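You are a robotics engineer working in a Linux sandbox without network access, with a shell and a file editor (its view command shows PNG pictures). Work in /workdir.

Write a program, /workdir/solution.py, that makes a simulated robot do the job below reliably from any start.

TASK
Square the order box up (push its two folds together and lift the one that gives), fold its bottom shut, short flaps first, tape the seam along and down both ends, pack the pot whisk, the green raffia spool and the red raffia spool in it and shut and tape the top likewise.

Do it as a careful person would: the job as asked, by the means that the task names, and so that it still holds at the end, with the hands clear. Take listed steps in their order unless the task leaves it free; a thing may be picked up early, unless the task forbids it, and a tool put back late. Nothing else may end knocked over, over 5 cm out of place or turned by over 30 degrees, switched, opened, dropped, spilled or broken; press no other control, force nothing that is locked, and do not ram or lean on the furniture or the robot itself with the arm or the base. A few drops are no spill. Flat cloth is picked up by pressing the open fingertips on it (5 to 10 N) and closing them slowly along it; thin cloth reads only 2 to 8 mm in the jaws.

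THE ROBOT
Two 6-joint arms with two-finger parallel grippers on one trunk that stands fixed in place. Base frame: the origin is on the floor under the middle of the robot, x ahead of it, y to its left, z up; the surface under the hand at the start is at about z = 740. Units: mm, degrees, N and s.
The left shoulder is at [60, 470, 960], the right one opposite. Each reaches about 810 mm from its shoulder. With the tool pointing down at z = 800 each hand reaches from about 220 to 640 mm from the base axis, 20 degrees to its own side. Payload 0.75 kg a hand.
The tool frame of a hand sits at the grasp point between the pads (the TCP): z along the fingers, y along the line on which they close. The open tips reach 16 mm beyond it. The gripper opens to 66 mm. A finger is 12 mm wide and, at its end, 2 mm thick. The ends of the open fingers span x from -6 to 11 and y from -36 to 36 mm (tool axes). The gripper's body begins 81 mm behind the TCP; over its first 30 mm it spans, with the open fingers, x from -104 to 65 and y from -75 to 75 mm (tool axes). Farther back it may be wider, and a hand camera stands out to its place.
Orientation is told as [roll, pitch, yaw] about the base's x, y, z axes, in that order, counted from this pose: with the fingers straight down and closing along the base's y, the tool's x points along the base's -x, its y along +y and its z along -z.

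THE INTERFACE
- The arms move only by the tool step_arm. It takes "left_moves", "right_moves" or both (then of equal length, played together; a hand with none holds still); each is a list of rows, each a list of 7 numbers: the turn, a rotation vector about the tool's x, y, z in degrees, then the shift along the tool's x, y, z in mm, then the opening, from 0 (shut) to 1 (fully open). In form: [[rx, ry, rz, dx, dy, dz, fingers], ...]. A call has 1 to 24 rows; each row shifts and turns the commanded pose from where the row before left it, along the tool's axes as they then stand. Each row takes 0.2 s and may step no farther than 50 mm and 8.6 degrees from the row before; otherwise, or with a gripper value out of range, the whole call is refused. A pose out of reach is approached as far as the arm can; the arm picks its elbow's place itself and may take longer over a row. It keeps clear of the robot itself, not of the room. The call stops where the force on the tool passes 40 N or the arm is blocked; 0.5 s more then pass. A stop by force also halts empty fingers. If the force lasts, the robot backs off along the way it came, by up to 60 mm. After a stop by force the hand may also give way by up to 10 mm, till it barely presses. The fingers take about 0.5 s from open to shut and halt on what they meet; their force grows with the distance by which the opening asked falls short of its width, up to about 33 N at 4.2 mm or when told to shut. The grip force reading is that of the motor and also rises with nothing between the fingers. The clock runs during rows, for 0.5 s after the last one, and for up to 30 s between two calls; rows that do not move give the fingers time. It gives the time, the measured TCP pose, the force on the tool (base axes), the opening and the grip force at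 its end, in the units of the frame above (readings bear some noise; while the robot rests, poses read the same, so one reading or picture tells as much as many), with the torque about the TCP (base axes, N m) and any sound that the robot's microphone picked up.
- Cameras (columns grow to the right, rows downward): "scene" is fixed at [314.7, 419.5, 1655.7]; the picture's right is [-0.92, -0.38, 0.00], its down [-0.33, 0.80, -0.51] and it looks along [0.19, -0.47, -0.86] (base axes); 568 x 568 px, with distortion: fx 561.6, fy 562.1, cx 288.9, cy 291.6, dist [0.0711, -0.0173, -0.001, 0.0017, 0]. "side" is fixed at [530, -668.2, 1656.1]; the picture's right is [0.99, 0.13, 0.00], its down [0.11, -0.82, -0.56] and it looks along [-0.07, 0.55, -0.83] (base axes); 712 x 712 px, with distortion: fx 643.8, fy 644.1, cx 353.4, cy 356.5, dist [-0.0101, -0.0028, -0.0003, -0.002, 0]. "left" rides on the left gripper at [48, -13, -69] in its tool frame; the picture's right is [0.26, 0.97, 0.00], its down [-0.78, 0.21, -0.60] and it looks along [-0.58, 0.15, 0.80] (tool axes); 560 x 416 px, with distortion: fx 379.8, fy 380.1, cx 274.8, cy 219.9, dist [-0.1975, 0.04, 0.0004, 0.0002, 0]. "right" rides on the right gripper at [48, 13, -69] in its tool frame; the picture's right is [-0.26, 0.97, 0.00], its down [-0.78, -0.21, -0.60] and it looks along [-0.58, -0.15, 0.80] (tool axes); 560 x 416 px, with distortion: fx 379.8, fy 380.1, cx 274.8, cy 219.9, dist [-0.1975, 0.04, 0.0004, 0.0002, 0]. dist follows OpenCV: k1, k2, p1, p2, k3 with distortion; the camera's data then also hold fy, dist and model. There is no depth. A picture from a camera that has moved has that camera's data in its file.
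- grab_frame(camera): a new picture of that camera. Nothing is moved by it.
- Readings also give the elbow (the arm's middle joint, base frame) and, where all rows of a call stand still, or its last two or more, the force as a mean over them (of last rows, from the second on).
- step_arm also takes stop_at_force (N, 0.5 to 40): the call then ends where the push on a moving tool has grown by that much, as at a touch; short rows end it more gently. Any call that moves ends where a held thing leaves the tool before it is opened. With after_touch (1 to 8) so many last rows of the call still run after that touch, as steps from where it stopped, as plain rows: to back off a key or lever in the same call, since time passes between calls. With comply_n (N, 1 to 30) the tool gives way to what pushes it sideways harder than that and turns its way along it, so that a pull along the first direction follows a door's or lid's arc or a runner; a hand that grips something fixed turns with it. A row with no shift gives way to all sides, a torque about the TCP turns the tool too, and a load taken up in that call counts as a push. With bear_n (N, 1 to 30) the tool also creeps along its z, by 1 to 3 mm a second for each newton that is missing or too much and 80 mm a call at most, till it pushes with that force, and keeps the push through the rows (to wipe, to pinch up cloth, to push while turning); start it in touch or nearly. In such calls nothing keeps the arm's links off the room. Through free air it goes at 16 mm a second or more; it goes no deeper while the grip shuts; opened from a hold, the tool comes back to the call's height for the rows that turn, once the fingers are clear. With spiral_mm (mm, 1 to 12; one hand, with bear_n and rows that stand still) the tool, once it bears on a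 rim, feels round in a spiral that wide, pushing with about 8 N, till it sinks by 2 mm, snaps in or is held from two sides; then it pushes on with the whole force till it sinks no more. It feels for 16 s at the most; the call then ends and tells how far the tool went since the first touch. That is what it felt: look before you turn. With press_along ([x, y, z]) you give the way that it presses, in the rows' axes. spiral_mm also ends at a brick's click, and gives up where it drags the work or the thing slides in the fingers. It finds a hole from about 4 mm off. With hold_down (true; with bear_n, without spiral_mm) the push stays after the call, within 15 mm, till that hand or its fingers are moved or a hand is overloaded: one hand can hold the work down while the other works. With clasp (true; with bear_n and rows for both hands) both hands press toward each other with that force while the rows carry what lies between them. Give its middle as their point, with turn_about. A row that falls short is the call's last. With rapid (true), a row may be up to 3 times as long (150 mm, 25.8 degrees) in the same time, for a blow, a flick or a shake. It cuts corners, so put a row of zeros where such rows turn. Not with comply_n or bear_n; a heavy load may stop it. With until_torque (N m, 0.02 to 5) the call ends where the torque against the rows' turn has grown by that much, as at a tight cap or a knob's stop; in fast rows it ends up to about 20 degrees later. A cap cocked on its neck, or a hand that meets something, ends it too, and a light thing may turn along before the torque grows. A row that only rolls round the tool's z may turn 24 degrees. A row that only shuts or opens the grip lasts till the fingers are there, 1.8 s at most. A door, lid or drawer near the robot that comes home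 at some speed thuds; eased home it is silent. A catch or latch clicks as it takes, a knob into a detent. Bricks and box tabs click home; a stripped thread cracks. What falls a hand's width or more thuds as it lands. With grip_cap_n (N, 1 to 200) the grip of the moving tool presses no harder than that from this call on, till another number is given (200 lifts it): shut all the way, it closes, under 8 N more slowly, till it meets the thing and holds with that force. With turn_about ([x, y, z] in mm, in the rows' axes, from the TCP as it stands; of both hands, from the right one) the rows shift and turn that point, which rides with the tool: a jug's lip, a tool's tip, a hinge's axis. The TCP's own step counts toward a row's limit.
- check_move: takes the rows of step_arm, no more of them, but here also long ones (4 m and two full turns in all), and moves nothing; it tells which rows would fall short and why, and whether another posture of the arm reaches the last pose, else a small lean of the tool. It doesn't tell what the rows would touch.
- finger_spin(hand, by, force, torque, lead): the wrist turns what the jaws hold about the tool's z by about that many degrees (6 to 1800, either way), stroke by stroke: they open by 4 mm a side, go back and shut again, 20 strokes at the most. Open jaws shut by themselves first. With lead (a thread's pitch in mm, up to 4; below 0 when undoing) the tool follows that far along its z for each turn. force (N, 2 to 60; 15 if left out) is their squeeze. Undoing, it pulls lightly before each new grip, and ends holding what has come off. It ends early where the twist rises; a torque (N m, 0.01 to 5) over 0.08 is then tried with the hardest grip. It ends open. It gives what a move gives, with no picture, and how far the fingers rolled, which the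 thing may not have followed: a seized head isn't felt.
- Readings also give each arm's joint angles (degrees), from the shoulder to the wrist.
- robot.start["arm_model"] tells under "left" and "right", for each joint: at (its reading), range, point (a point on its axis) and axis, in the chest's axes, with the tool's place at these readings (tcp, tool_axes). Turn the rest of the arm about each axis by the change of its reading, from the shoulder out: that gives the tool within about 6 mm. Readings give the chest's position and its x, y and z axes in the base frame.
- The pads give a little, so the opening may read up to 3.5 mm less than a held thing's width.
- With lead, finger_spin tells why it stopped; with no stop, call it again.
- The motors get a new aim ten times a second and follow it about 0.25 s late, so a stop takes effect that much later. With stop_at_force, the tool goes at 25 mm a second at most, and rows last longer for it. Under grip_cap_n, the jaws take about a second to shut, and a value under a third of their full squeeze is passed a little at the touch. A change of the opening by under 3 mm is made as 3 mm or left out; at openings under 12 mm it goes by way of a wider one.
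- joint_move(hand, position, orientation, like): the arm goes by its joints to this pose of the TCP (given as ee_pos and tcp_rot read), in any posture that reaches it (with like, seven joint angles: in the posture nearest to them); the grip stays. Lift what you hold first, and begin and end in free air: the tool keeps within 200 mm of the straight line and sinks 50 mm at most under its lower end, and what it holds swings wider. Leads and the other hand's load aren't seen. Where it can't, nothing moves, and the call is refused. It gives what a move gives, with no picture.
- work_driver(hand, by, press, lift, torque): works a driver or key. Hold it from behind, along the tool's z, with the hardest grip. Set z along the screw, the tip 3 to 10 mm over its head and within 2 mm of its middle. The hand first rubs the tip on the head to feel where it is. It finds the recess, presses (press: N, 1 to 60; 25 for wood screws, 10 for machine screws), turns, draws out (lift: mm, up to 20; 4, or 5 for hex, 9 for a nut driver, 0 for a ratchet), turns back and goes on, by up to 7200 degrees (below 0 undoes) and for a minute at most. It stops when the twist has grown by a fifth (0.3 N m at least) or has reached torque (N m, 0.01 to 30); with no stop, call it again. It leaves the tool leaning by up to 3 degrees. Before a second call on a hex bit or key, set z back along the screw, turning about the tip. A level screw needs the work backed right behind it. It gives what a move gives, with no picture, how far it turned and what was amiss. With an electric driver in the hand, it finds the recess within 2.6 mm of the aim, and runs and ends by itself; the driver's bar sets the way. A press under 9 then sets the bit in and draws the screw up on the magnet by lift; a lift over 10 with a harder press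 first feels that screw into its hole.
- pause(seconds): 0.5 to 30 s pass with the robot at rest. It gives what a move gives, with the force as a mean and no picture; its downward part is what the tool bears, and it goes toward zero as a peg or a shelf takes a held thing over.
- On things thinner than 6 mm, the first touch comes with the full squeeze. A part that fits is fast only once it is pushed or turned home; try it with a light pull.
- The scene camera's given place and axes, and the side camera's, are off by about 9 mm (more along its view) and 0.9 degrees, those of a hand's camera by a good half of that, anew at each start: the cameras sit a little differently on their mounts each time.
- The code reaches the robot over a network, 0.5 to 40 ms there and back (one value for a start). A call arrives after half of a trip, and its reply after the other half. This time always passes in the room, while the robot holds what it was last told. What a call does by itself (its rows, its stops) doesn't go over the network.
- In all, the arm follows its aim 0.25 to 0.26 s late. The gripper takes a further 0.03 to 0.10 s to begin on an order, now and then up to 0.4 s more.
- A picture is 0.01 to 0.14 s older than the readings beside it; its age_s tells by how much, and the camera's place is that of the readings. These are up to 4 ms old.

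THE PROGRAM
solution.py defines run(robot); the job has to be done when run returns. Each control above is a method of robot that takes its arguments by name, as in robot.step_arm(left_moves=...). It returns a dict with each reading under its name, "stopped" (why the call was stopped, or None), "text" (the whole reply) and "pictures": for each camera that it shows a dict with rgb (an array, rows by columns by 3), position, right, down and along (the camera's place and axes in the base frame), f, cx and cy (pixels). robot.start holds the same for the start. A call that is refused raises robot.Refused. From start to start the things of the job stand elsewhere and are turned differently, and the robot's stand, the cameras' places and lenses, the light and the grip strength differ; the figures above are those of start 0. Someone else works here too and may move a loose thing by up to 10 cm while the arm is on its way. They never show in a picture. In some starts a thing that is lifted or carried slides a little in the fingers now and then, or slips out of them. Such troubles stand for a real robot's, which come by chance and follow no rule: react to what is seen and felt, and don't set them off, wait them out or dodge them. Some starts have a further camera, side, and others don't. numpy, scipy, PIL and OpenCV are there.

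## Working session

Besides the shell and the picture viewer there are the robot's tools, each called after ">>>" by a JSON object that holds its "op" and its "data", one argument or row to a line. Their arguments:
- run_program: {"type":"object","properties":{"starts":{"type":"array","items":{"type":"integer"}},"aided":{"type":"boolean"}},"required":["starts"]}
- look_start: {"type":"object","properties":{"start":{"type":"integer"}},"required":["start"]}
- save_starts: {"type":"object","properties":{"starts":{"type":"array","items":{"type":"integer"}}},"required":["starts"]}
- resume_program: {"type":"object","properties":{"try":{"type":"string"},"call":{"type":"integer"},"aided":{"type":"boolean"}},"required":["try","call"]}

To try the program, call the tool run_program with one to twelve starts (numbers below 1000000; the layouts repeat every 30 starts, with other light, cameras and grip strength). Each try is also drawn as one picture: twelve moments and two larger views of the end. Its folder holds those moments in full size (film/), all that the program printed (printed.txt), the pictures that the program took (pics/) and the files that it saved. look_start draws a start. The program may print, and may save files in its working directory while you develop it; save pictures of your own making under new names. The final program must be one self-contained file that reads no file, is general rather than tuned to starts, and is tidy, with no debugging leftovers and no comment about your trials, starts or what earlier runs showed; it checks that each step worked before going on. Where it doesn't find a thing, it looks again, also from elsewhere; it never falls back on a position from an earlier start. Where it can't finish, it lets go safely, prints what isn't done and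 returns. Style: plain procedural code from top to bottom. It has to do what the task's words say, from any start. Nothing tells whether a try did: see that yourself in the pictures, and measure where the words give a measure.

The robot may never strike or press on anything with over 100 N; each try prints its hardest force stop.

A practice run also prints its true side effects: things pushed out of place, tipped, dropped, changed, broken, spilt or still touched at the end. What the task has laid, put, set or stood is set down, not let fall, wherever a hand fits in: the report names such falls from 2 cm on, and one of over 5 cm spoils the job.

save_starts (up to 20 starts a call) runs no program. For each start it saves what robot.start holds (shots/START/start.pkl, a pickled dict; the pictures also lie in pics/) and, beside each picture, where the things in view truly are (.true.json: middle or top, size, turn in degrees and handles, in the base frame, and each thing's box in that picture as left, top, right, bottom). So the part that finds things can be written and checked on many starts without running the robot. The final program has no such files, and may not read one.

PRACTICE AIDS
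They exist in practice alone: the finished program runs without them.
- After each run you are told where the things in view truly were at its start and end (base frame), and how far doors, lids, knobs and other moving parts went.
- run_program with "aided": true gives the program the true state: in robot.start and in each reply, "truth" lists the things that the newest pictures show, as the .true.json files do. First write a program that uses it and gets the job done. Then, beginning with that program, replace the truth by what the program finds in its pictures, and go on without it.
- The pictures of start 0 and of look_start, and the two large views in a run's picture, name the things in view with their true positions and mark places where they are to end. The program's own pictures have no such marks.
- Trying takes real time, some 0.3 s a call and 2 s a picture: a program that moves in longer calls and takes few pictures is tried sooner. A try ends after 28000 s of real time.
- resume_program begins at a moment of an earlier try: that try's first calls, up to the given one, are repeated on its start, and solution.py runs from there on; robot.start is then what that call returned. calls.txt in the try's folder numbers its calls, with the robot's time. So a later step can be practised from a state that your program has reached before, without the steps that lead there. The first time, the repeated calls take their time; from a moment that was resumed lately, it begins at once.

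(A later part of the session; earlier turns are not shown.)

>>> {"op": "run_program", "data": {
  "starts": [0,1,3,18],
  "aided": true
}}

```text
start 0: the program ran to its end; ended at 404 s after 210 calls; force stops 8, the hardest at 40 N; side effects: none; picture: runs/076_start0/film.png
truly, at the start (base frame, mm): order box middle [511.0, -188.0, 742.0], turned -96.0 degrees; pot whisk middle [432.0, 15.0, 764.0], turned -86.0 degrees; order box inside top [457.0, -182.0, 818.0], turned -96.0 degrees; green raffia spool middle [552.0, 115.0, 768.0], turned -164.0 degrees; red raffia spool middle [372.0, 189.0, 768.0], turned 163.0 degrees; order box left bottom flap middle [423.0, -116.0, 748.0], turned to 0.0 degrees (shut 90.0, open 0.0); order box back bottom flap middle [397.0, -327.0, 751.0], turned to 0.0 degrees (shut 90.0, open 0.0); order box front bottom flap middle [413.0, -178.0, 742.0], turned to 0.0 degrees (shut 90.0, open 0.0); order box right bottom flap middle [394.0, -389.0, 744.0], turned to -0.0 degrees (shut 90.0, open 0.0); order box back wall middle [495.0, -337.0, 751.0], turned to 178.0 degrees (shut 90.0, open 0.0); order box left wall middle [518.0, -126.0, 748.0], turned to 2.0 degrees (shut 90.0, open 0.0); order box right wall middle [488.0, -400.0, 744.0], turned to 2.0 degrees (shut 90.0, open 0.0); order box back top flap middle [593.0, -348.0, 751.0], turned to 0.0 degrees (shut 90.0, open 0.0); order box front top flap middle [609.0, -199.0, 742.0], turned to 0.0 degrees (shut 90.0, open 0.0); order box left top flap middle [612.0, -136.0, 748.0], turned to 0.0 degrees (shut 90.0, open 0.0); order box right top flap middle [583.0, -410.0, 744.0], turned to -0.0 degrees (shut 90.0, open 0.0)
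truly, at the end (base frame, mm): order box middle [362.0, -117.0, 876.0], turned 21.0 degrees; pot whisk middle [456.0, 161.0, 764.0], turned -91.0 degrees; order box inside top [334.0, -45.0, 931.0], turned 21.0 degrees; green raffia spool middle [557.0, 252.0, 768.0], turned -165.0 degrees; red raffia spool middle [379.0, 251.0, 768.0], turned 163.0 degrees; order box front bottom flap middle [362.0, -117.0, 975.0], turned to -0.6 degrees (shut 90.0, open 0.0); order box back bottom flap middle [317.0, 16.0, 973.0], turned to 20.6 degrees (shut 90.0, open 0.0); order box left bottom flap middle [243.0, -82.0, 932.0], turned to 92.1 degrees (shut 90.0, open 0.0); order box right bottom flap middle [430.0, -5.0, 931.0], turned to 92.7 degrees (shut 90.0, open 0.0); order box back wall middle [312.0, 29.0, 876.0], turned to 92.6 degrees (shut 90.0, open 0.0); order box left wall middle [207.0, -95.0, 876.0], turned to 87.4 degrees (shut 90.0, open 0.0); order box right wall middle [466.0, 7.0, 876.0], turned to 87.4 degrees (shut 90.0, open 0.0); order box front top flap middle [362.0, -117.0, 778.0], turned to -0.4 degrees (shut 90.0, open 0.0); order box left top flap middle [207.0, -95.0, 782.0], turned to 0.0 degrees (shut 90.0, open 0.0); red tape gun middle [619.0, -596.0, 769.0], turned 26.0 degrees; order box back top flap middle [312.0, 28.0, 778.0], turned to 1.4 degrees (shut 90.0, open 0.0)
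truly, parts that move: order box left bottom flap turns from 90 (shut) to 0 (open) degrees: 0 at the start, -11.3 to 154.9 on the way, 92.1 at the end; order box back bottom flap turns from 90 (shut) to 0 (open) degrees: 0 at the start, -15.1 to 21.3 on the way, 20.6 at the end; order box front bottom flap turns from 90 (shut) to 0 (open) degrees: 0 at the start, -0.6 to 0.2 on the way, -0.6 at the end; order box right bottom flap turns from 90 (shut) to 0 (open) degrees: -0 at the start, -11.4 to 156.2 on the way, 92.7 at the end; order box back wall turns from 90 (shut) to 0 (open) degrees: 178 at the start, 45 to 178 on the way, 92.6 at the end; order box left wall turns from 90 (shut) to 0 (open) degrees: 2 at the start, 2 to 135 on the way, 87.4 at the end; order box right wall turns from 90 (shut) to 0 (open) degrees: 2 at the start, 2 to 135 on the way, 87.4 at the end; order box back top flap turns from 90 (shut) to 0 (open) degrees: 0 at the start, 0 to 2.9 on the way, 1.4 at the end

start 1: the program ran to its end; ended at 1020 s after 492 calls; force stops 4, the hardest at 40 N; side effects: none; picture: runs/076_start1/film.png
truly, at the start (base frame, mm): order box middle [440.0, 24.0, 742.0], turned -73.0 degrees; pot whisk middle [502.0, 256.0, 764.0], turned -90.0 degrees; order box inside top [388.0, 9.0, 818.0], turned -73.0 degrees; green raffia spool middle [316.0, 254.0, 768.0], turned 142.0 degrees; red raffia spool middle [427.0, 340.0, 768.0], turned 110.0 degrees; order box front bottom flap middle [345.0, -4.0, 742.0], turned to 0.0 degrees (shut 90.0, open 0.0); order box left bottom flap middle [331.0, 57.0, 748.0], turned to 0.0 degrees (shut 90.0, open 0.0); order box back bottom flap middle [388.0, -148.0, 751.0], turned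 to 0.0 degrees (shut 90.0, open 0.0); order box left wall middle [422.0, 84.0, 748.0], turned to 2.0 degrees (shut 90.0, open 0.0); order box right bottom flap middle [410.0, -207.0, 744.0], turned to -0.0 degrees (shut 90.0, open 0.0); order box back wall middle [483.0, -119.0, 751.0], turned to 178.0 degrees (shut 90.0, open 0.0); order box left top flap middle [513.0, 112.0, 748.0], turned to 0.0 degrees (shut 90.0, open 0.0); order box right wall middle [501.0, -179.0, 744.0], turned to 2.0 degrees (shut 90.0, open 0.0); order box front top flap middle [534.0, 53.0, 742.0], turned to 0.0 degrees (shut 90.0, open 0.0); order box back top flap middle [578.0, -91.0, 751.0], turned to 0.0 degrees (shut 90.0, open 0.0)
truly, at the end (base frame, mm): order box middle [334.0, -185.0, 876.0], turned -50.0 degrees; pot whisk middle [466.0, 328.0, 764.0], turned -100.0 degrees; order box inside top [393.0, -136.0, 931.0], turned -50.0 degrees; green raffia spool middle [340.0, 395.0, 768.0], turned 148.0 degrees; red raffia spool middle [433.0, 382.0, 768.0], turned 108.0 degrees; order box right bottom flap middle [460.0, -215.0, 931.0], turned to 93.3 degrees (shut 90.0, open 0.0); order box left bottom flap middle [329.0, -60.0, 932.0], turned to 92.1 degrees (shut 90.0, open 0.0); order box right wall middle [483.0, -245.0, 876.0], turned to 88.4 degrees (shut 90.0, open 0.0); order box left wall middle [305.0, -30.0, 876.0], turned to 88.4 degrees (shut 90.0, open 0.0); order box front bottom flap middle [363.0, -160.0, 937.0], turned to 90.4 degrees (shut 90.0, open 0.0); order box back bottom flap middle [425.0, -114.0, 937.0], turned to 90.4 degrees (shut 90.0, open 0.0); order box back wall middle [455.0, -90.0, 876.0], turned to 91.6 degrees (shut 90.0, open 0.0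); order box right top flap middle [483.0, -245.0, 782.0], turned to 0.0 degrees (shut 90.0, open 0.0); order box left top flap middle [305.0, -29.0, 782.0], turned to -0.9 degrees (shut 90.0, open 0.0); order box front top flap middle [334.0, -184.0, 778.0], turned to 1.2 degrees (shut 90.0, open 0.0); red tape gun middle [583.0, -418.0, 769.0], turned -9.0 degrees
truly, parts that move: order box front bottom flap turns from 90 (shut) to 0 (open) degrees: 0 at the start, 0 to 90.4 on the way, 90.4 at the end; order box left bottom flap turns from 90 (shut) to 0 (open) degrees: 0 at the start, -12.3 to 155.3 on the way, 92.1 at the end; order box back bottom flap turns from 90 (shut) to 0 (open) degrees: 0 at the start, -12.5 to 90.5 on the way, 90.4 at the end; order box left wall turns from 90 (shut) to 0 (open) degrees: 2 at the start, 2 to 135 on the way, 88.4 at the end; order box right bottom flap turns from 90 (shut) to 0 (open) degrees: -0 at the start, -12.5 to 157.2 on the way, 93.3 at the end; order box back wall turns from 90 (shut) to 0 (open) degrees: 178 at the start, 45 to 178 on the way, 91.6 at the end; order box left top flap turns from 90 (shut) to 0 (open) degrees: 0 at the start, -1.4 to 0.2 on the way, -0.9 at the end; order box right wall turns from 90 (shut) to 0 (open) degrees: 2 at the start, 2 to 135 on the way, 88.4 at the end

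start 3: the program ran to its end; ended at 799 s after 410 calls; force stops 1, the hardest at 46 N; side effects: none; picture: runs/076_start3/film.png
truly, at the start (base frame, mm): order box middle [455.0, -102.0, 742.0], turned -116.0 degrees; pot whisk middle [297.0, 252.0, 764.0], turned -175.0 degrees; order box inside top [405.0, -78.0, 818.0], turned -116.0 degrees; green raffia spool middle [457.0, 136.0, 768.0], turned 3.0 degrees; red raffia spool middle [433.0, 234.0, 768.0], turned 152.0 degrees; order box back bottom flap middle [301.0, -194.0, 751.0], turned to 0.0 degrees (shut 90.0, open 0.0); order box front bottom flap middle [365.0, -59.0, 742.0], turned to 0.0 degrees (shut 90.0, open 0.0); order box right bottom flap middle [277.0, -253.0, 744.0], turned to -0.0 degrees (shut 90.0, open 0.0); order box left bottom flap middle [396.0, -4.0, 748.0], turned to 0.0 degrees (shut 90.0, open 0.0); order box back wall middle [390.0, -237.0, 751.0], turned to 178.0 degrees (shut 90.0, open 0.0); order box right wall middle [363.0, -294.0, 744.0], turned to 2.0 degrees (shut 90.0, open 0.0); order box left wall middle [482.0, -45.0, 748.0], turned to 2.0 degrees (shut 90.0, open 0.0); order box back top flap middle [479.0, -280.0, 751.0], turned to 0.0 degrees (shut 90.0, open 0.0); order box front top flap middle [544.0, -145.0, 742.0], turned to 0.0 degrees (shut 90.0, open 0.0); leaflet middle [732.0, 20.0, 873.0], turned -90.0 degrees; order box left top flap middle [567.0, -87.0, 748.0], turned to 0.0 degrees (shut 90.0, open 0.0)
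truly, at the end (base frame, mm): order box middle [296.0, -153.0, 876.0], turned -47.0 degrees; pot whisk middle [449.0, 207.0, 764.0], turned -89.0 degrees; order box inside top [351.0, -101.0, 931.0], turned -47.0 degrees; green raffia spool middle [536.0, 288.0, 768.0], turned 5.0 degrees; red raffia spool middle [438.0, 289.0, 768.0], turned 153.0 degrees; order box back bottom flap middle [384.0, -79.0, 937.0], turned to 90.4 degrees (shut 90.0, open 0.0); order box left bottom flap middle [283.0, -31.0, 932.0], turned to 92.2 degrees (shut 90.0, open 0.0); order box front bottom flap middle [323.0, -127.0, 937.0], turned to 90.3 degrees (shut 90.0, open 0.0); order box back wall middle [412.0, -53.0, 876.0], turned to 92.6 degrees (shut 90.0, open 0.0); order box right bottom flap middle [424.0, -176.0, 931.0], turned to 93.1 degrees (shut 90.0, open 0.0); order box left wall middle [258.0, -2.0, 876.0], turned to 87.4 degrees (shut 90.0, open 0.0); order box right wall middle [449.0, -205.0, 876.0], turned to 87.4 degrees (shut 90.0, open 0.0); order box back top flap middle [412.0, -53.0, 778.0], turned to 0.3 degrees (shut 90.0, open 0.0); order box left top flap middle [258.0, -2.0, 782.0], turned to 0.0 degrees (shut 90.0, open 0.0); order box front top flap middle [296.0, -153.0, 778.0], turned to 1.1 degrees (shut 90.0, open 0.0); order box right top flap middle [449.0, -205.0, 782.0], turned to 0.0 degrees (shut 90.0, open 0.0)
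truly, parts that move: order box back bottom flap turns from 90 (shut) to 0 (open) degrees: 0 at the start, -14.8 to 90.4 on the way, 90.4 at the end; order box front bottom flap turns from 90 (shut) to 0 (open) degrees: 0 at the start, 0 to 90.4 on the way, 90.3 at the end; order box right bottom flap turns from 90 (shut) to 0 (open) degrees: -0 at the start, -12 to 156.6 on the way, 93.1 at the end; order box left bottom flap turns from 90 (shut) to 0 (open) degrees: 0 at the start, -12.1 to 155.4 on the way, 92.2 at the end; order box back wall turns from 90 (shut) to 0 (open) degrees: 178 at the start, 45 to 178 on the way, 92.6 at the end; order box right wall turns from 90 (shut) to 0 (open) degrees: 2 at the start, 2 to 135 on the way, 87.4 at the end; order box left wall turns from 90 (shut) to 0 (open) degrees: 2 at the start, 2 to 135 on the way, 87.4 at the end; order box back top flap turns from 90 (shut) to 0 (open) degrees: 0 at the start, -1.3 to 3.3 on the way, 0.3 at the end

start 18: the program ran to its end; ended at 463 s after 234 calls; force stops 0; side effects: order box is still touched; picture: runs/076_start18/film.png
truly, at the start (base frame, mm): order box middle [436.0, -108.0, 742.0], turned -62.0 degrees; pot whisk middle [463.0, 170.0, 764.0], turned -97.0 degrees; order box inside top [387.0, -134.0, 818.0], turned -62.0 degrees; green raffia spool middle [468.0, 328.0, 768.0], turned 128.0 degrees; red raffia spool middle [677.0, 214.0, 768.0], turned -115.0 degrees; order box left bottom flap middle [323.0, -97.0, 748.0], turned to 0.0 degrees (shut 90.0, open 0.0); order box left wall middle [407.0, -53.0, 748.0], turned to 2.0 degrees (shut 90.0, open 0.0); order box front bottom flap middle [348.0, -154.0, 742.0], turned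 to 0.0 degrees (shut 90.0, open 0.0); order box left top flap middle [491.0, -9.0, 748.0], turned to 0.0 degrees (shut 90.0, open 0.0); order box front top flap middle [523.0, -62.0, 742.0], turned to 0.0 degrees (shut 90.0, open 0.0); order box back bottom flap middle [418.0, -287.0, 751.0], turned to 0.0 degrees (shut 90.0, open 0.0); order box back wall middle [505.0, -241.0, 751.0], turned to 178.0 degrees (shut 90.0, open 0.0); order box back top flap middle [593.0, -195.0, 751.0], turned to 0.0 degrees (shut 90.0, open 0.0); order box right bottom flap middle [451.0, -341.0, 744.0], turned to -0.0 degrees (shut 90.0, open 0.0); order box right top flap middle [619.0, -252.0, 744.0], turned to -0.0 degrees (shut 90.0, open 0.0)
truly, at the end (base frame, mm): order box middle [175.0, 163.0, 835.0], turned -90.0 degrees; pot whisk middle [473.0, 273.0, 764.0], turned 65.0 degrees; order box inside top [222.0, 163.0, 917.0], turned -90.0 degrees; green raffia spool middle [468.0, 328.0, 768.0], turned 128.0 degrees; red raffia spool middle [578.0, 281.0, 768.0], turned -115.0 degrees; order box back bottom flap middle [256.0, 165.0, 974.0], turned to 34.1 degrees (shut 90.0, open 0.0); order box back wall middle [314.0, 165.0, 899.0], turned to 89.5 degrees (shut 90.0, open 0.0); order box right bottom flap middle [221.0, 63.0, 917.0], turned to 92.4 degrees (shut 90.0, open 0.0); order box left bottom flap middle [222.0, 265.0, 918.0], turned to 92.4 degrees (shut 90.0, open 0.0); order box front bottom flap middle [161.0, 163.0, 927.0], turned to 42.9 degrees (shut 90.0, open 0.0); order box back top flap middle [356.0, 165.0, 810.0], turned to 0.3 degrees (shut 90.0, open 0.0); order box right wall middle [245.0, 25.0, 867.0], turned to 90.5 degrees (shut 90.0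, open 0.0); order box left wall middle [245.0, 303.0, 867.0], turned to 90.5 degrees (shut 90.0, open 0.0); order box right top flap middle [284.0, 24.0, 781.0], turned to -0.7 degrees (shut 90.0, open 0.0); order box left top flap middle [284.0, 303.0, 781.0], turned to 1.1 degrees (shut 90.0, open 0.0); order box front top flap middle [217.0, 163.0, 746.0], turned to 1.1 degrees (shut 90.0, open 0.0)
truly, parts that move: order box left bottom flap turns from 90 (shut) to 0 (open) degrees: 0 at the start, -11.5 to 156.2 on the way, 92.4 at the end; order box left wall turns from 90 (shut) to 0 (open) degrees: 2 at the start, 2 to 135 on the way, 90.5 at the end; order box front bottom flap turns from 90 (shut) to 0 (open) degrees: 0 at the start, 0 to 74.7 on the way, 42.9 at the end; order box left top flap turns from 90 (shut) to 0 (open) degrees: 0 at the start, 0 to 1.2 on the way, 1.1 at the end; order box front top flap turns from 90 (shut) to 0 (open) degrees: 0 at the start, 0 to 12.1 on the way, 1.1 at the end; order box back bottom flap turns from 90 (shut) to 0 (open) degrees: 0 at the start, -13.9 to 63.1 on the way, 34.1 at the end; order box back wall turns from 90 (shut) to 0 (open) degrees: 178 at the start, 45 to 178 on the way, 89.5 at the end; order box back top flap turns from 90 (shut) to 0 (open) degrees: 0 at the start, -9 to 2.6 on the way, 0.3 at the end
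```

```bash
cd /workdir && ./L 170 076 | cut -c1-170
```

```text
076_start0

#29 calibrate [505 -262 -96] min 0.91 T[503 -263 746] yaw -96 wz L[-0 -1 3 -5 1 -6] R[8 -5 8 -8 -25 17]
#33 recognise pot w 0.00 None
#35 recognise pot w 0.12 [412 -36 146] err [-20 -51]
#45 reach_for red r 0.86 [370 191] err [-2 2]
#53 recognise pot w 0.00 None
#63 reach_for green 0.83 [551 117] err [-1 2]
#72 recognise pot w 0.00 None
#81 reach_for pot w 0.56 [432 16 184] err [0 1]
make_room@93 #93 [505 -262 -96 1] 0.90 T[503 -263 746] -96 wz 0 th 2 bot 0 0 0 0 top 0 0 0 0
make_room@102 #102 [432 -187 -90 2] 0.91 T[431 -188 746] -90 wz 0 th 2 bot 0 0 0 0 top 0 0 0 0
square_up@125 #125 [432 -103 -91 91] 0.92 T[431 -103 819] -91 wz 0 th 91 bot 0 0 0 0 top 0 0 0 0
stand_up@138 #138 [372 -140 -49 80 1 1 1 3] 0.83 T[369 -140 876] -49 th 80 bot 0 0 0 0 top 0 0 1 0
seat@151 #151 [385 -151 -48 90 0 -1 1 3] 0.85 T[383 -151 876] -48 th 90 bot 0 -1 0 0 top 0 0 1 0
fold_shorts@164 #164 [385 -154 -48 89 90 90 2 2] 0.82 T[383 -153 876] -48 th 89 bot 92 93 0 0 top 0 0 0 1
fold_longs@180 #180 [326 -39 -8 95 90 45 90 82] 0.79 T[338 -44 876] 21 th 87 bot 92 92 0 21 top 0 0 0 1
#188 reach_for tape  0.80 [613 -586 24] err [6 5]
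   #192 take_gun:1079 stopped in row 3 (right hand): the force on the tool passed its limit at 40 N ;
   #193 take_gun:1079 stopped in row 3 (right hand): the force on the tool passed its limit at 40 N ;
   #194 take_gun:1079 stopped in row 3 (right hand): the force on the tool passed its limit at 40 N ;
take_gun: an arm is blocked
   #195 let_go:766 stopped in row 3 (right hand): the force on the tool passed its limit at 40 N ;
   #196 let_go:766 stopped in row 3 (right hand): the force on the tool passed its limit at 40 N ;
   #197 let_go:766 stopped in row 4 (right hand): the force on the tool passed its limit at 40 N ;
Stopped: an arm is blocked. Not done: shutting and taping its bottom, packing the pot whisk, packing the green raffia spool, packing the red raffia spool, shutting and ta
   #198 let_go:766 stopped in row 3 (right hand): the force on the tool passed its limit at 40 N ;
   #199 let_go:766 stopped in row 4 (right hand): the force on the tool passed its limit at 40 N ;
END T[338 -44 876] yaw 21 wz 100 th 87 bot 92 92 0 20 top 0 0 0 1 t 403.9
076_start1

#31 calibrate [455 -49 -73] min 0.89 T[462 -48 746] yaw -73 wz  L[9 2 4 -17 5 6] R[-1 -3 10 -1 11 1]
#33 recognise tape  0.40 [614 -437 127] err [55 -26]
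#46 reach_for green 0.77 [307 256] err [-9 2]
#60 reach_for pot w 0.72 [496 255 180] err [-6 -1]
make_room@72 #72 [455 -48 -73 2] 0.90 T[462 -48 746] -73 wz 0 th 2 bot 0 0 0 0 top 0 0 0 0
make_room@82 #82 [435 -54 -91 2] 0.90 T[442 -54 746] -91 wz 0 th 2 bot 0 0 0 0 top 0 0 0 0
   #98 push_folds:909 heard: thud
square_up@105 #105 [431 40 -96 36] 0.90 T[437 42 788] -96 wz 0 th 37 bot 0 0 0 0 top 0 0 0 0
square_up@119 #119 [442 143 -101 91] 0.88 T[448 145 819] -101 wz 0 th 91 bot 1 0 0 0 top 0 0 0 0
stand_up@138 #138 [397 -177 -47 75 -3 -0 -1 6] 0.81 T[408 -180 876] -48 th 77 bot 1 0 0 0 top -1 0 0 1
seat@156 #156 [381 -147 -50 91 -4 0 -1 7] 0.85 T[391 -149 876] -50 th 92 bot 0 0 0 0 top -1 0 0 1
fold_shorts@170 #170 [378 -144 -51 89 90 90 3 6] 0.81 T[387 -145 876] -51 th 87 bot 103 103 0 0 top -1 0 0 1
fold_longs@180 #180 [386 -139 -52 90 90 90 90 87] 0.83 T[392 -139 876] -51 th 88 bot 92 93 90 90 top -1 0 2 0
#190 reach_for tape  0.75 [557 -410 348] err [-2 1]
#200 roller_offset [-57 30]
#203 roller_offset [-23 28]
   #206 touch:1151 heard: rip
   #207 tape:1165 heard: rip
   #209 touch:1151 heard: rip
   #211 touch:1151 heard: snap
#236 recognise tape  0.31 [626 -441 131] err [56 -24]
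shut_and_tape@242 #242 [385 -136 -51 90 90 90 95 105] 0.88 T[393 -137 876] -51 th 88 bot 92 93 90 90 top -1 0 1 0
#245 tape_shades min -0.01 med -0.00 nan 0 [-1 0 -0 0 1 -0 -0 -0 -0 -0 -0 -0 -0 -0 -1 1 2 2 3 3]
#246 tape_shades min -0.02 med -0.00 nan 0 [0 0 -0 -0 -1 -1 -1 -1 -1 -1 -1 -2 -1 -1 26 26 23 19 17 16]
fold_longs@259 #259 [387 -137 -51 90 90 90 90 106] 0.85 T[394 -138 876] -51 th 88 bot 92 93 90 90 top -1 0 1 0
#268 reach_for tape  0.76 [568 -415 350] err [-2 2]
   #272 take_gun:1079 stopped in row 3 (right hand): the force on the tool passed its limit at 40 N ;
   #273 take_gun:1079 stopped in row 3 (right hand): the force on the tool passed its limit at 40 N ;
#284 roller_offset [-46 31]
#287 roller_offset [-22 29]
   #290 touch:1151 heard: rip
   #291 tape:1165 heard: rip
   #293 touch:1151 heard: rip
   #294 touch:1151 heard: rip, rip
   #295 touch:1151 heard: rip
   #297 touch:1151 heard: rip, rip
   #298 touch:1151 heard: rip, rip
   #299 touch:1151 heard: rip
   #306 tape:1176 heard: rip
   #307 tape:1177 heard: snap
shut_and_tape@324 #324 [387 -136 -51 90 90 90 95 106] 0.88 T[394 -137 876] -51 th 88 bot 92 93 90 90 top -1 0 1 0
#327 tape_shades min 0.22 med 0.47 nan 0 [39 40 42 44 47 47 49 49 50 49 49 49 48 48 47 34 30 26 23 22]
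#328 tape_shades min 0.11 med 0.47 nan 0 [55 54 54 53 52 50 50 49 49 48 47 46 45 44 44 19 15 14 12 11]
fold_longs@341 #341 [387 -138 -51 90 90 90 90 105] 0.85 T[394 -139 876] -51 th 88 bot 92 93 90 90 top -1 0 1 0
#350 reach_for tape  0.77 [572 -411 -6] err [-2 3]
   #354 take_gun:1079 stopped in row 3 (right hand): the force on the tool passed its limit at 40 N ;
#363 roller_offset [-55  32]
#366 roller_offset [-26  28]
   #371 touch:1151 heard: rip
   #372 tape:1165 heard: rip, rip
   #375 touch:1151 heard: rip
   #376 touch:1151 heard: rip
   #378 touch:1151 heard: rip, rip
   #379 touch:1151 heard: rip
   #380 touch:1151 heard: rip
   #383 touch:1151 heard: rip
   #384 tape:1176 heard: rip
   #385 tape:1177 heard: snap
#398 recognise tape  0.39 [637 -437 134] err [57 -19]
shut_and_tape@404 #404 [387 -135 -51 90 90 90 95 109] 0.88 T[394 -136 876] -51 th 88 bot 92 93 90 90 top -1 0 0 0
#407 tape_shades min 0.24 med 0.48 nan 0 [40 43 44 46 48 48 49 48 49 49 49 48 48 49 48 37 31 27 24 24]
#408 tape_shades min 0.16 med 0.48 nan 0 [57 56 56 54 54 53 52 50 49 49 47 47 48 47 47 24 20 18 16 16]
fold_longs@421 #421 [387 -136 -51 90 90 90 90 105] 0.85 T[394 -137 876] -51 th 88 bot 92 93 90 90 top -1 0 1 0
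#430 reach_for tape  0.78 [578 -415 -7] err [-2 3]
   #434 take_gun:1079 stopped in row 3 (right hand): the force on the tool passed its limit at 40 N ;
#443 roller_offset [-32  29]
#446 roller_offset [-24  28]
   #451 touch:1151 heard: rip
   #452 tape:1165 heard: rip, rip
   #455 touch:1151 heard: rip
   #456 touch:1151 heard: rip
   #458 touch:1151 heard: rip, rip
   #459 touch:1151 heard: rip, rip
   #460 touch:1151 heard: rip
   #463 touch:1151 heard: rip
   #464 tape:1176 heard: rip
   #465 tape:1177 heard: snap
#480 recognise tape  0.39 [640 -441 132] err [57 -23]
shut_and_tape@486 #486 [387 -136 -51 90 90 90 95 109] 0.88 T[394 -137 876] -50 th 88 bot 92 93 90 90 top 0 0 1 0
#489 tape_shades min 0.26 med 0.47 nan 0 [39 42 43 46 47 48 48 48 48 48 48 47 48 49 47 42 38 34 29 26]
#490 tape_shades min 0.15 med 0.48 nan 0 [56 56 54 55 53 52 51 50 49 48 48 47 47 46 47 23 19 17 16 15]
Stopped: the tape does not stick. Not done: shutting and taping its bottom, packing the pot whisk, packing the green raffia spool, packing the red raffia spool, shutting 
END T[394 -137 876] yaw -50 wz 100 th 88 bot 92 93 90 90 top 0 0 1 0 t 1020.2
076_start18

#30 calibrate [476 -181 -63] min 0.89 T[471 -174 746] yaw -62 wz L[9 2 -1 -8 -31 47] R[-13 1 -1 18 4 -22]
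#32 recognise tape  0.45 [568 -460 156] err [67 4]
#36 recognise green 0.33 [385 179 -14] err [-83 -149]
#38 recognise green 0.47 [478 322] err [10 -6]
#48 reach_for red r 0.83 [686 207] err [9 -7]
#55 recognise green 0.43 [476 325] err [8 -3]
#64 reach_for pot w 0.49 [472 164 172] err [9 -6]
#72 recognise green 0.34 [479 322] err [11 -6]
make_room@78 #78 [475 -181 -63 2] 0.91 T[471 -174 746] -62 wz 0 th 2 bot 0 0 0 0 top 0 0 0 0
make_room@87 #87 [434 -148 -90 1] 0.92 T[428 -143 746] -90 wz 0 th 2 bot 0 0 0 0 top 0 0 0 0
square_up@110 #110 [431 -62 -90 90] 0.91 T[424 -57 819] -90 wz 0 th 91 bot 0 0 0 0 top 0 0 0 0
stand_up@126 #126 [379 -142 -49 77 -1 5 -2 5] 0.82 T[375 -137 876] -49 th 78 bot 0 0 0 1 top 0 0 1 0
seat@143 #143 [382 -147 -48 90 0 3 -3 5] 0.79 T[378 -143 876] -48 th 91 bot 0 -1 0 1 top 0 0 1 0
fold_shorts@157 #157 [380 -146 -49 89 90 90 1 7] 0.80 T[375 -143 876] -48 th 88 bot 93 93 0 1 top 0 0 1 1
fold_longs@171 #171 [386 -146 -48 90 90 90 75 91] 0.84 T[371 -153 875] -48 th 89 bot 93 93 74 58 top 0 0 12 -9
#178 reach_for tape  0.79 [504 -464 15] err [3 -0]
#188 roller_offset [-56  33]
#190 roller_offset [-26  36]
   #197 touch:1151 heard: rip
   #201 touch:1151 heard: snap
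Stopped: the box does not look as it should. Not done: shutting and taping its bottom, packing the pot whisk, packing the green raffia spool, packing the red raffia spool
END T[245 164 867] yaw -90 wz 91 th 90 bot 92 92 42 34 top 1 0 1 0 t 463.1
076_start3

#30 calibrate [422 -176 -116] min 0.89 T[422 -169 746] yaw -116 w L[-8 -2 0 37 -9 -46] R[-5 -1 2 -1 8 -2]
#45 reach_for red r 0.88 [434 229] err [1 -5]
#61 reach_for green 0.83 [458 131] err [1 -5]
#69 recognise pot w 0.50 [300 243 95] err [3 -9]
#77 reach_for pot w 0.48 [300 243 95] err [3 -9]
make_room@88 #88 [422 -175 -116 2] 0.94 T[422 -169 746] -116 wz 0 th 2 bot 0 0 0 0 top 0 0 0 0
make_room@98 #98 [435 -134 -113 2] 0.94 T[422 -169 746] -116 wz 0 th 2 bot 0 0 0 0 top 0 0 0 0
   #102 slide:841 stopped in row 2 (right hand): the force on the tool passed its limit at 46 N ;
make_room@108 #108 [427 -120 -96 2] 0.94 T[426 -114 746] -95 wz 0 th 2 bot 0 0 0 0 top 0 0 0 0
square_up@132 #132 [426 -40 -96 91] 0.92 T[424 -34 819] -96 wz 0 th 91 bot 0 0 0 0 top 0 0 0 0
stand_up@150 #150 [383 -132 -50 78 1 3 -1 5] 0.78 T[380 -127 876] -48 th 78 bot 0 0 0 0 top 0 0 1 0
seat@166 #166 [383 -150 -48 90 2 1 -1 5] 0.79 T[382 -146 876] -47 th 90 bot 0 0 0 0 top 0 0 1 0
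fold_shorts@180 #180 [382 -151 -48 88 90 90 -1 3] 0.79 T[382 -147 876] -47 th 88 bot 92 93 0 0 top 0 0 1 1
fold_longs@191 #191 [389 -147 -48 87 90 90 90 102] 0.89 T[387 -142 876] -46 th 88 bot 92 93 90 90 top 0 0 1 0
#199 reach_for tape  0.81 [500 -446 7] err [-1 -3]
#211 roller_offset [-36 24]
#214 roller_offset [-26 26]
   #217 touch:1151 heard: rip
   #218 tape:1165 heard: rip, rip
   #221 touch:1151 heard: rip
   #222 touch:1151 heard: rip, rip
   #224 touch:1151 heard: rip, rip
   #225 touch:1151 heard: rip, rip
   #226 touch:1151 heard: rip
   #231 touch:1151 heard: rip
   #232 tape:1176 heard: rip
   #233 tape:1177 heard: snap
shut_and_tape@250 #250 [388 -144 -47 87 90 90 89 105] 0.91 T[387 -139 876] -46 th 88 bot 92 93 90 90 top 0 0 1 1
#253 tape_shades min 0.09 med 0.49 nan 0 [45 47 49 49 51 51 52 50 51 49 50 49 49 48 47 25 18 14 10 9]
#254 tape_shades min 0.11 med 0.51 nan 0 [59 59 59 58 58 56 54 54 53 52 51 50 50 50 50 16 14 13 12 11]
fold_longs@266 #266 [388 -145 -48 87 90 90 90 98] 0.90 T[387 -140 876] -46 th 88 bot 92 93 90 90 top 0 0 1 0
#275 reach_for tape  0.79 [496 -441 14] err [-2 -2]
#285 roller_offset [-43  26]
#287 roller_offset [-25  30]
   #291 touch:1151 heard: rip
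   #292 tape:1165 heard: rip, rip
   #298 touch:1151 heard: snap
shut_and_tape@324 #324 [353 -109 -48 87 80 90 90 104] 0.91 T[352 -104 876] -47 th 87 bot 92 93 90 90 top 0 0 1 0
#327 tape_shades min 0.18 med 0.49 nan 0 [46 48 49 51 52 51 51 51 50 49 50 50 49 49 49 44 37 30 23 18]
#328 tape_shades min 0.15 med 0.53 nan 0 [60 59 59 59 58 58 57 56 55 53 52 51 51 50 50 16 15 15 17 19]
fold_longs@338 #338 [355 -112 -49 87 80 90 86 105] 0.89 T[352 -107 876] -47 th 87 bot 92 93 90 90 top 0 0 2 -1
#348 reach_for tape  0.79 [503 -438 11] err [-1 -0]
#359 roller_offset [-70  30]
#361 roller_offset [-29  24]
   #366 touch:1151 heard: rip
   #367 tape:1165 heard: rip
   #370 touch:1151 heard: rip
   #371 touch:1151 heard: rip, rip
   #373 touch:1151 heard: rip, rip
   #374 touch:1151 heard: rip
   #375 touch:1151 heard: rip
   #383 tape:1177 heard: snap
   #388 return_gun:1085 stopped in row 5 (right hand): the held thing left the tool;
return_gun: a held thing has slipped out of the fingers
#392 recognise tape  0.00 None
#394 recognise tape  0.00 None
#396 recognise tape  0.00 None
#398 recognise tape  0.00 None
#400 recognise tape  0.00 None
#402 recognise tape  0.00 None
#404 recognise tape  0.00 None
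#406 recognise tape  0.00 None
#408 recognise tape  0.00 None
Stopped: the tape gun is not back in its place. Not done: shutting and taping its bottom, packing the pot whisk, packing the green raffia spool, packing the red raffia sp
END T[354 -103 876] yaw -47 wz 100 th 87 bot 92 93 90 90 top 0 0 1 0 t 798.6
```

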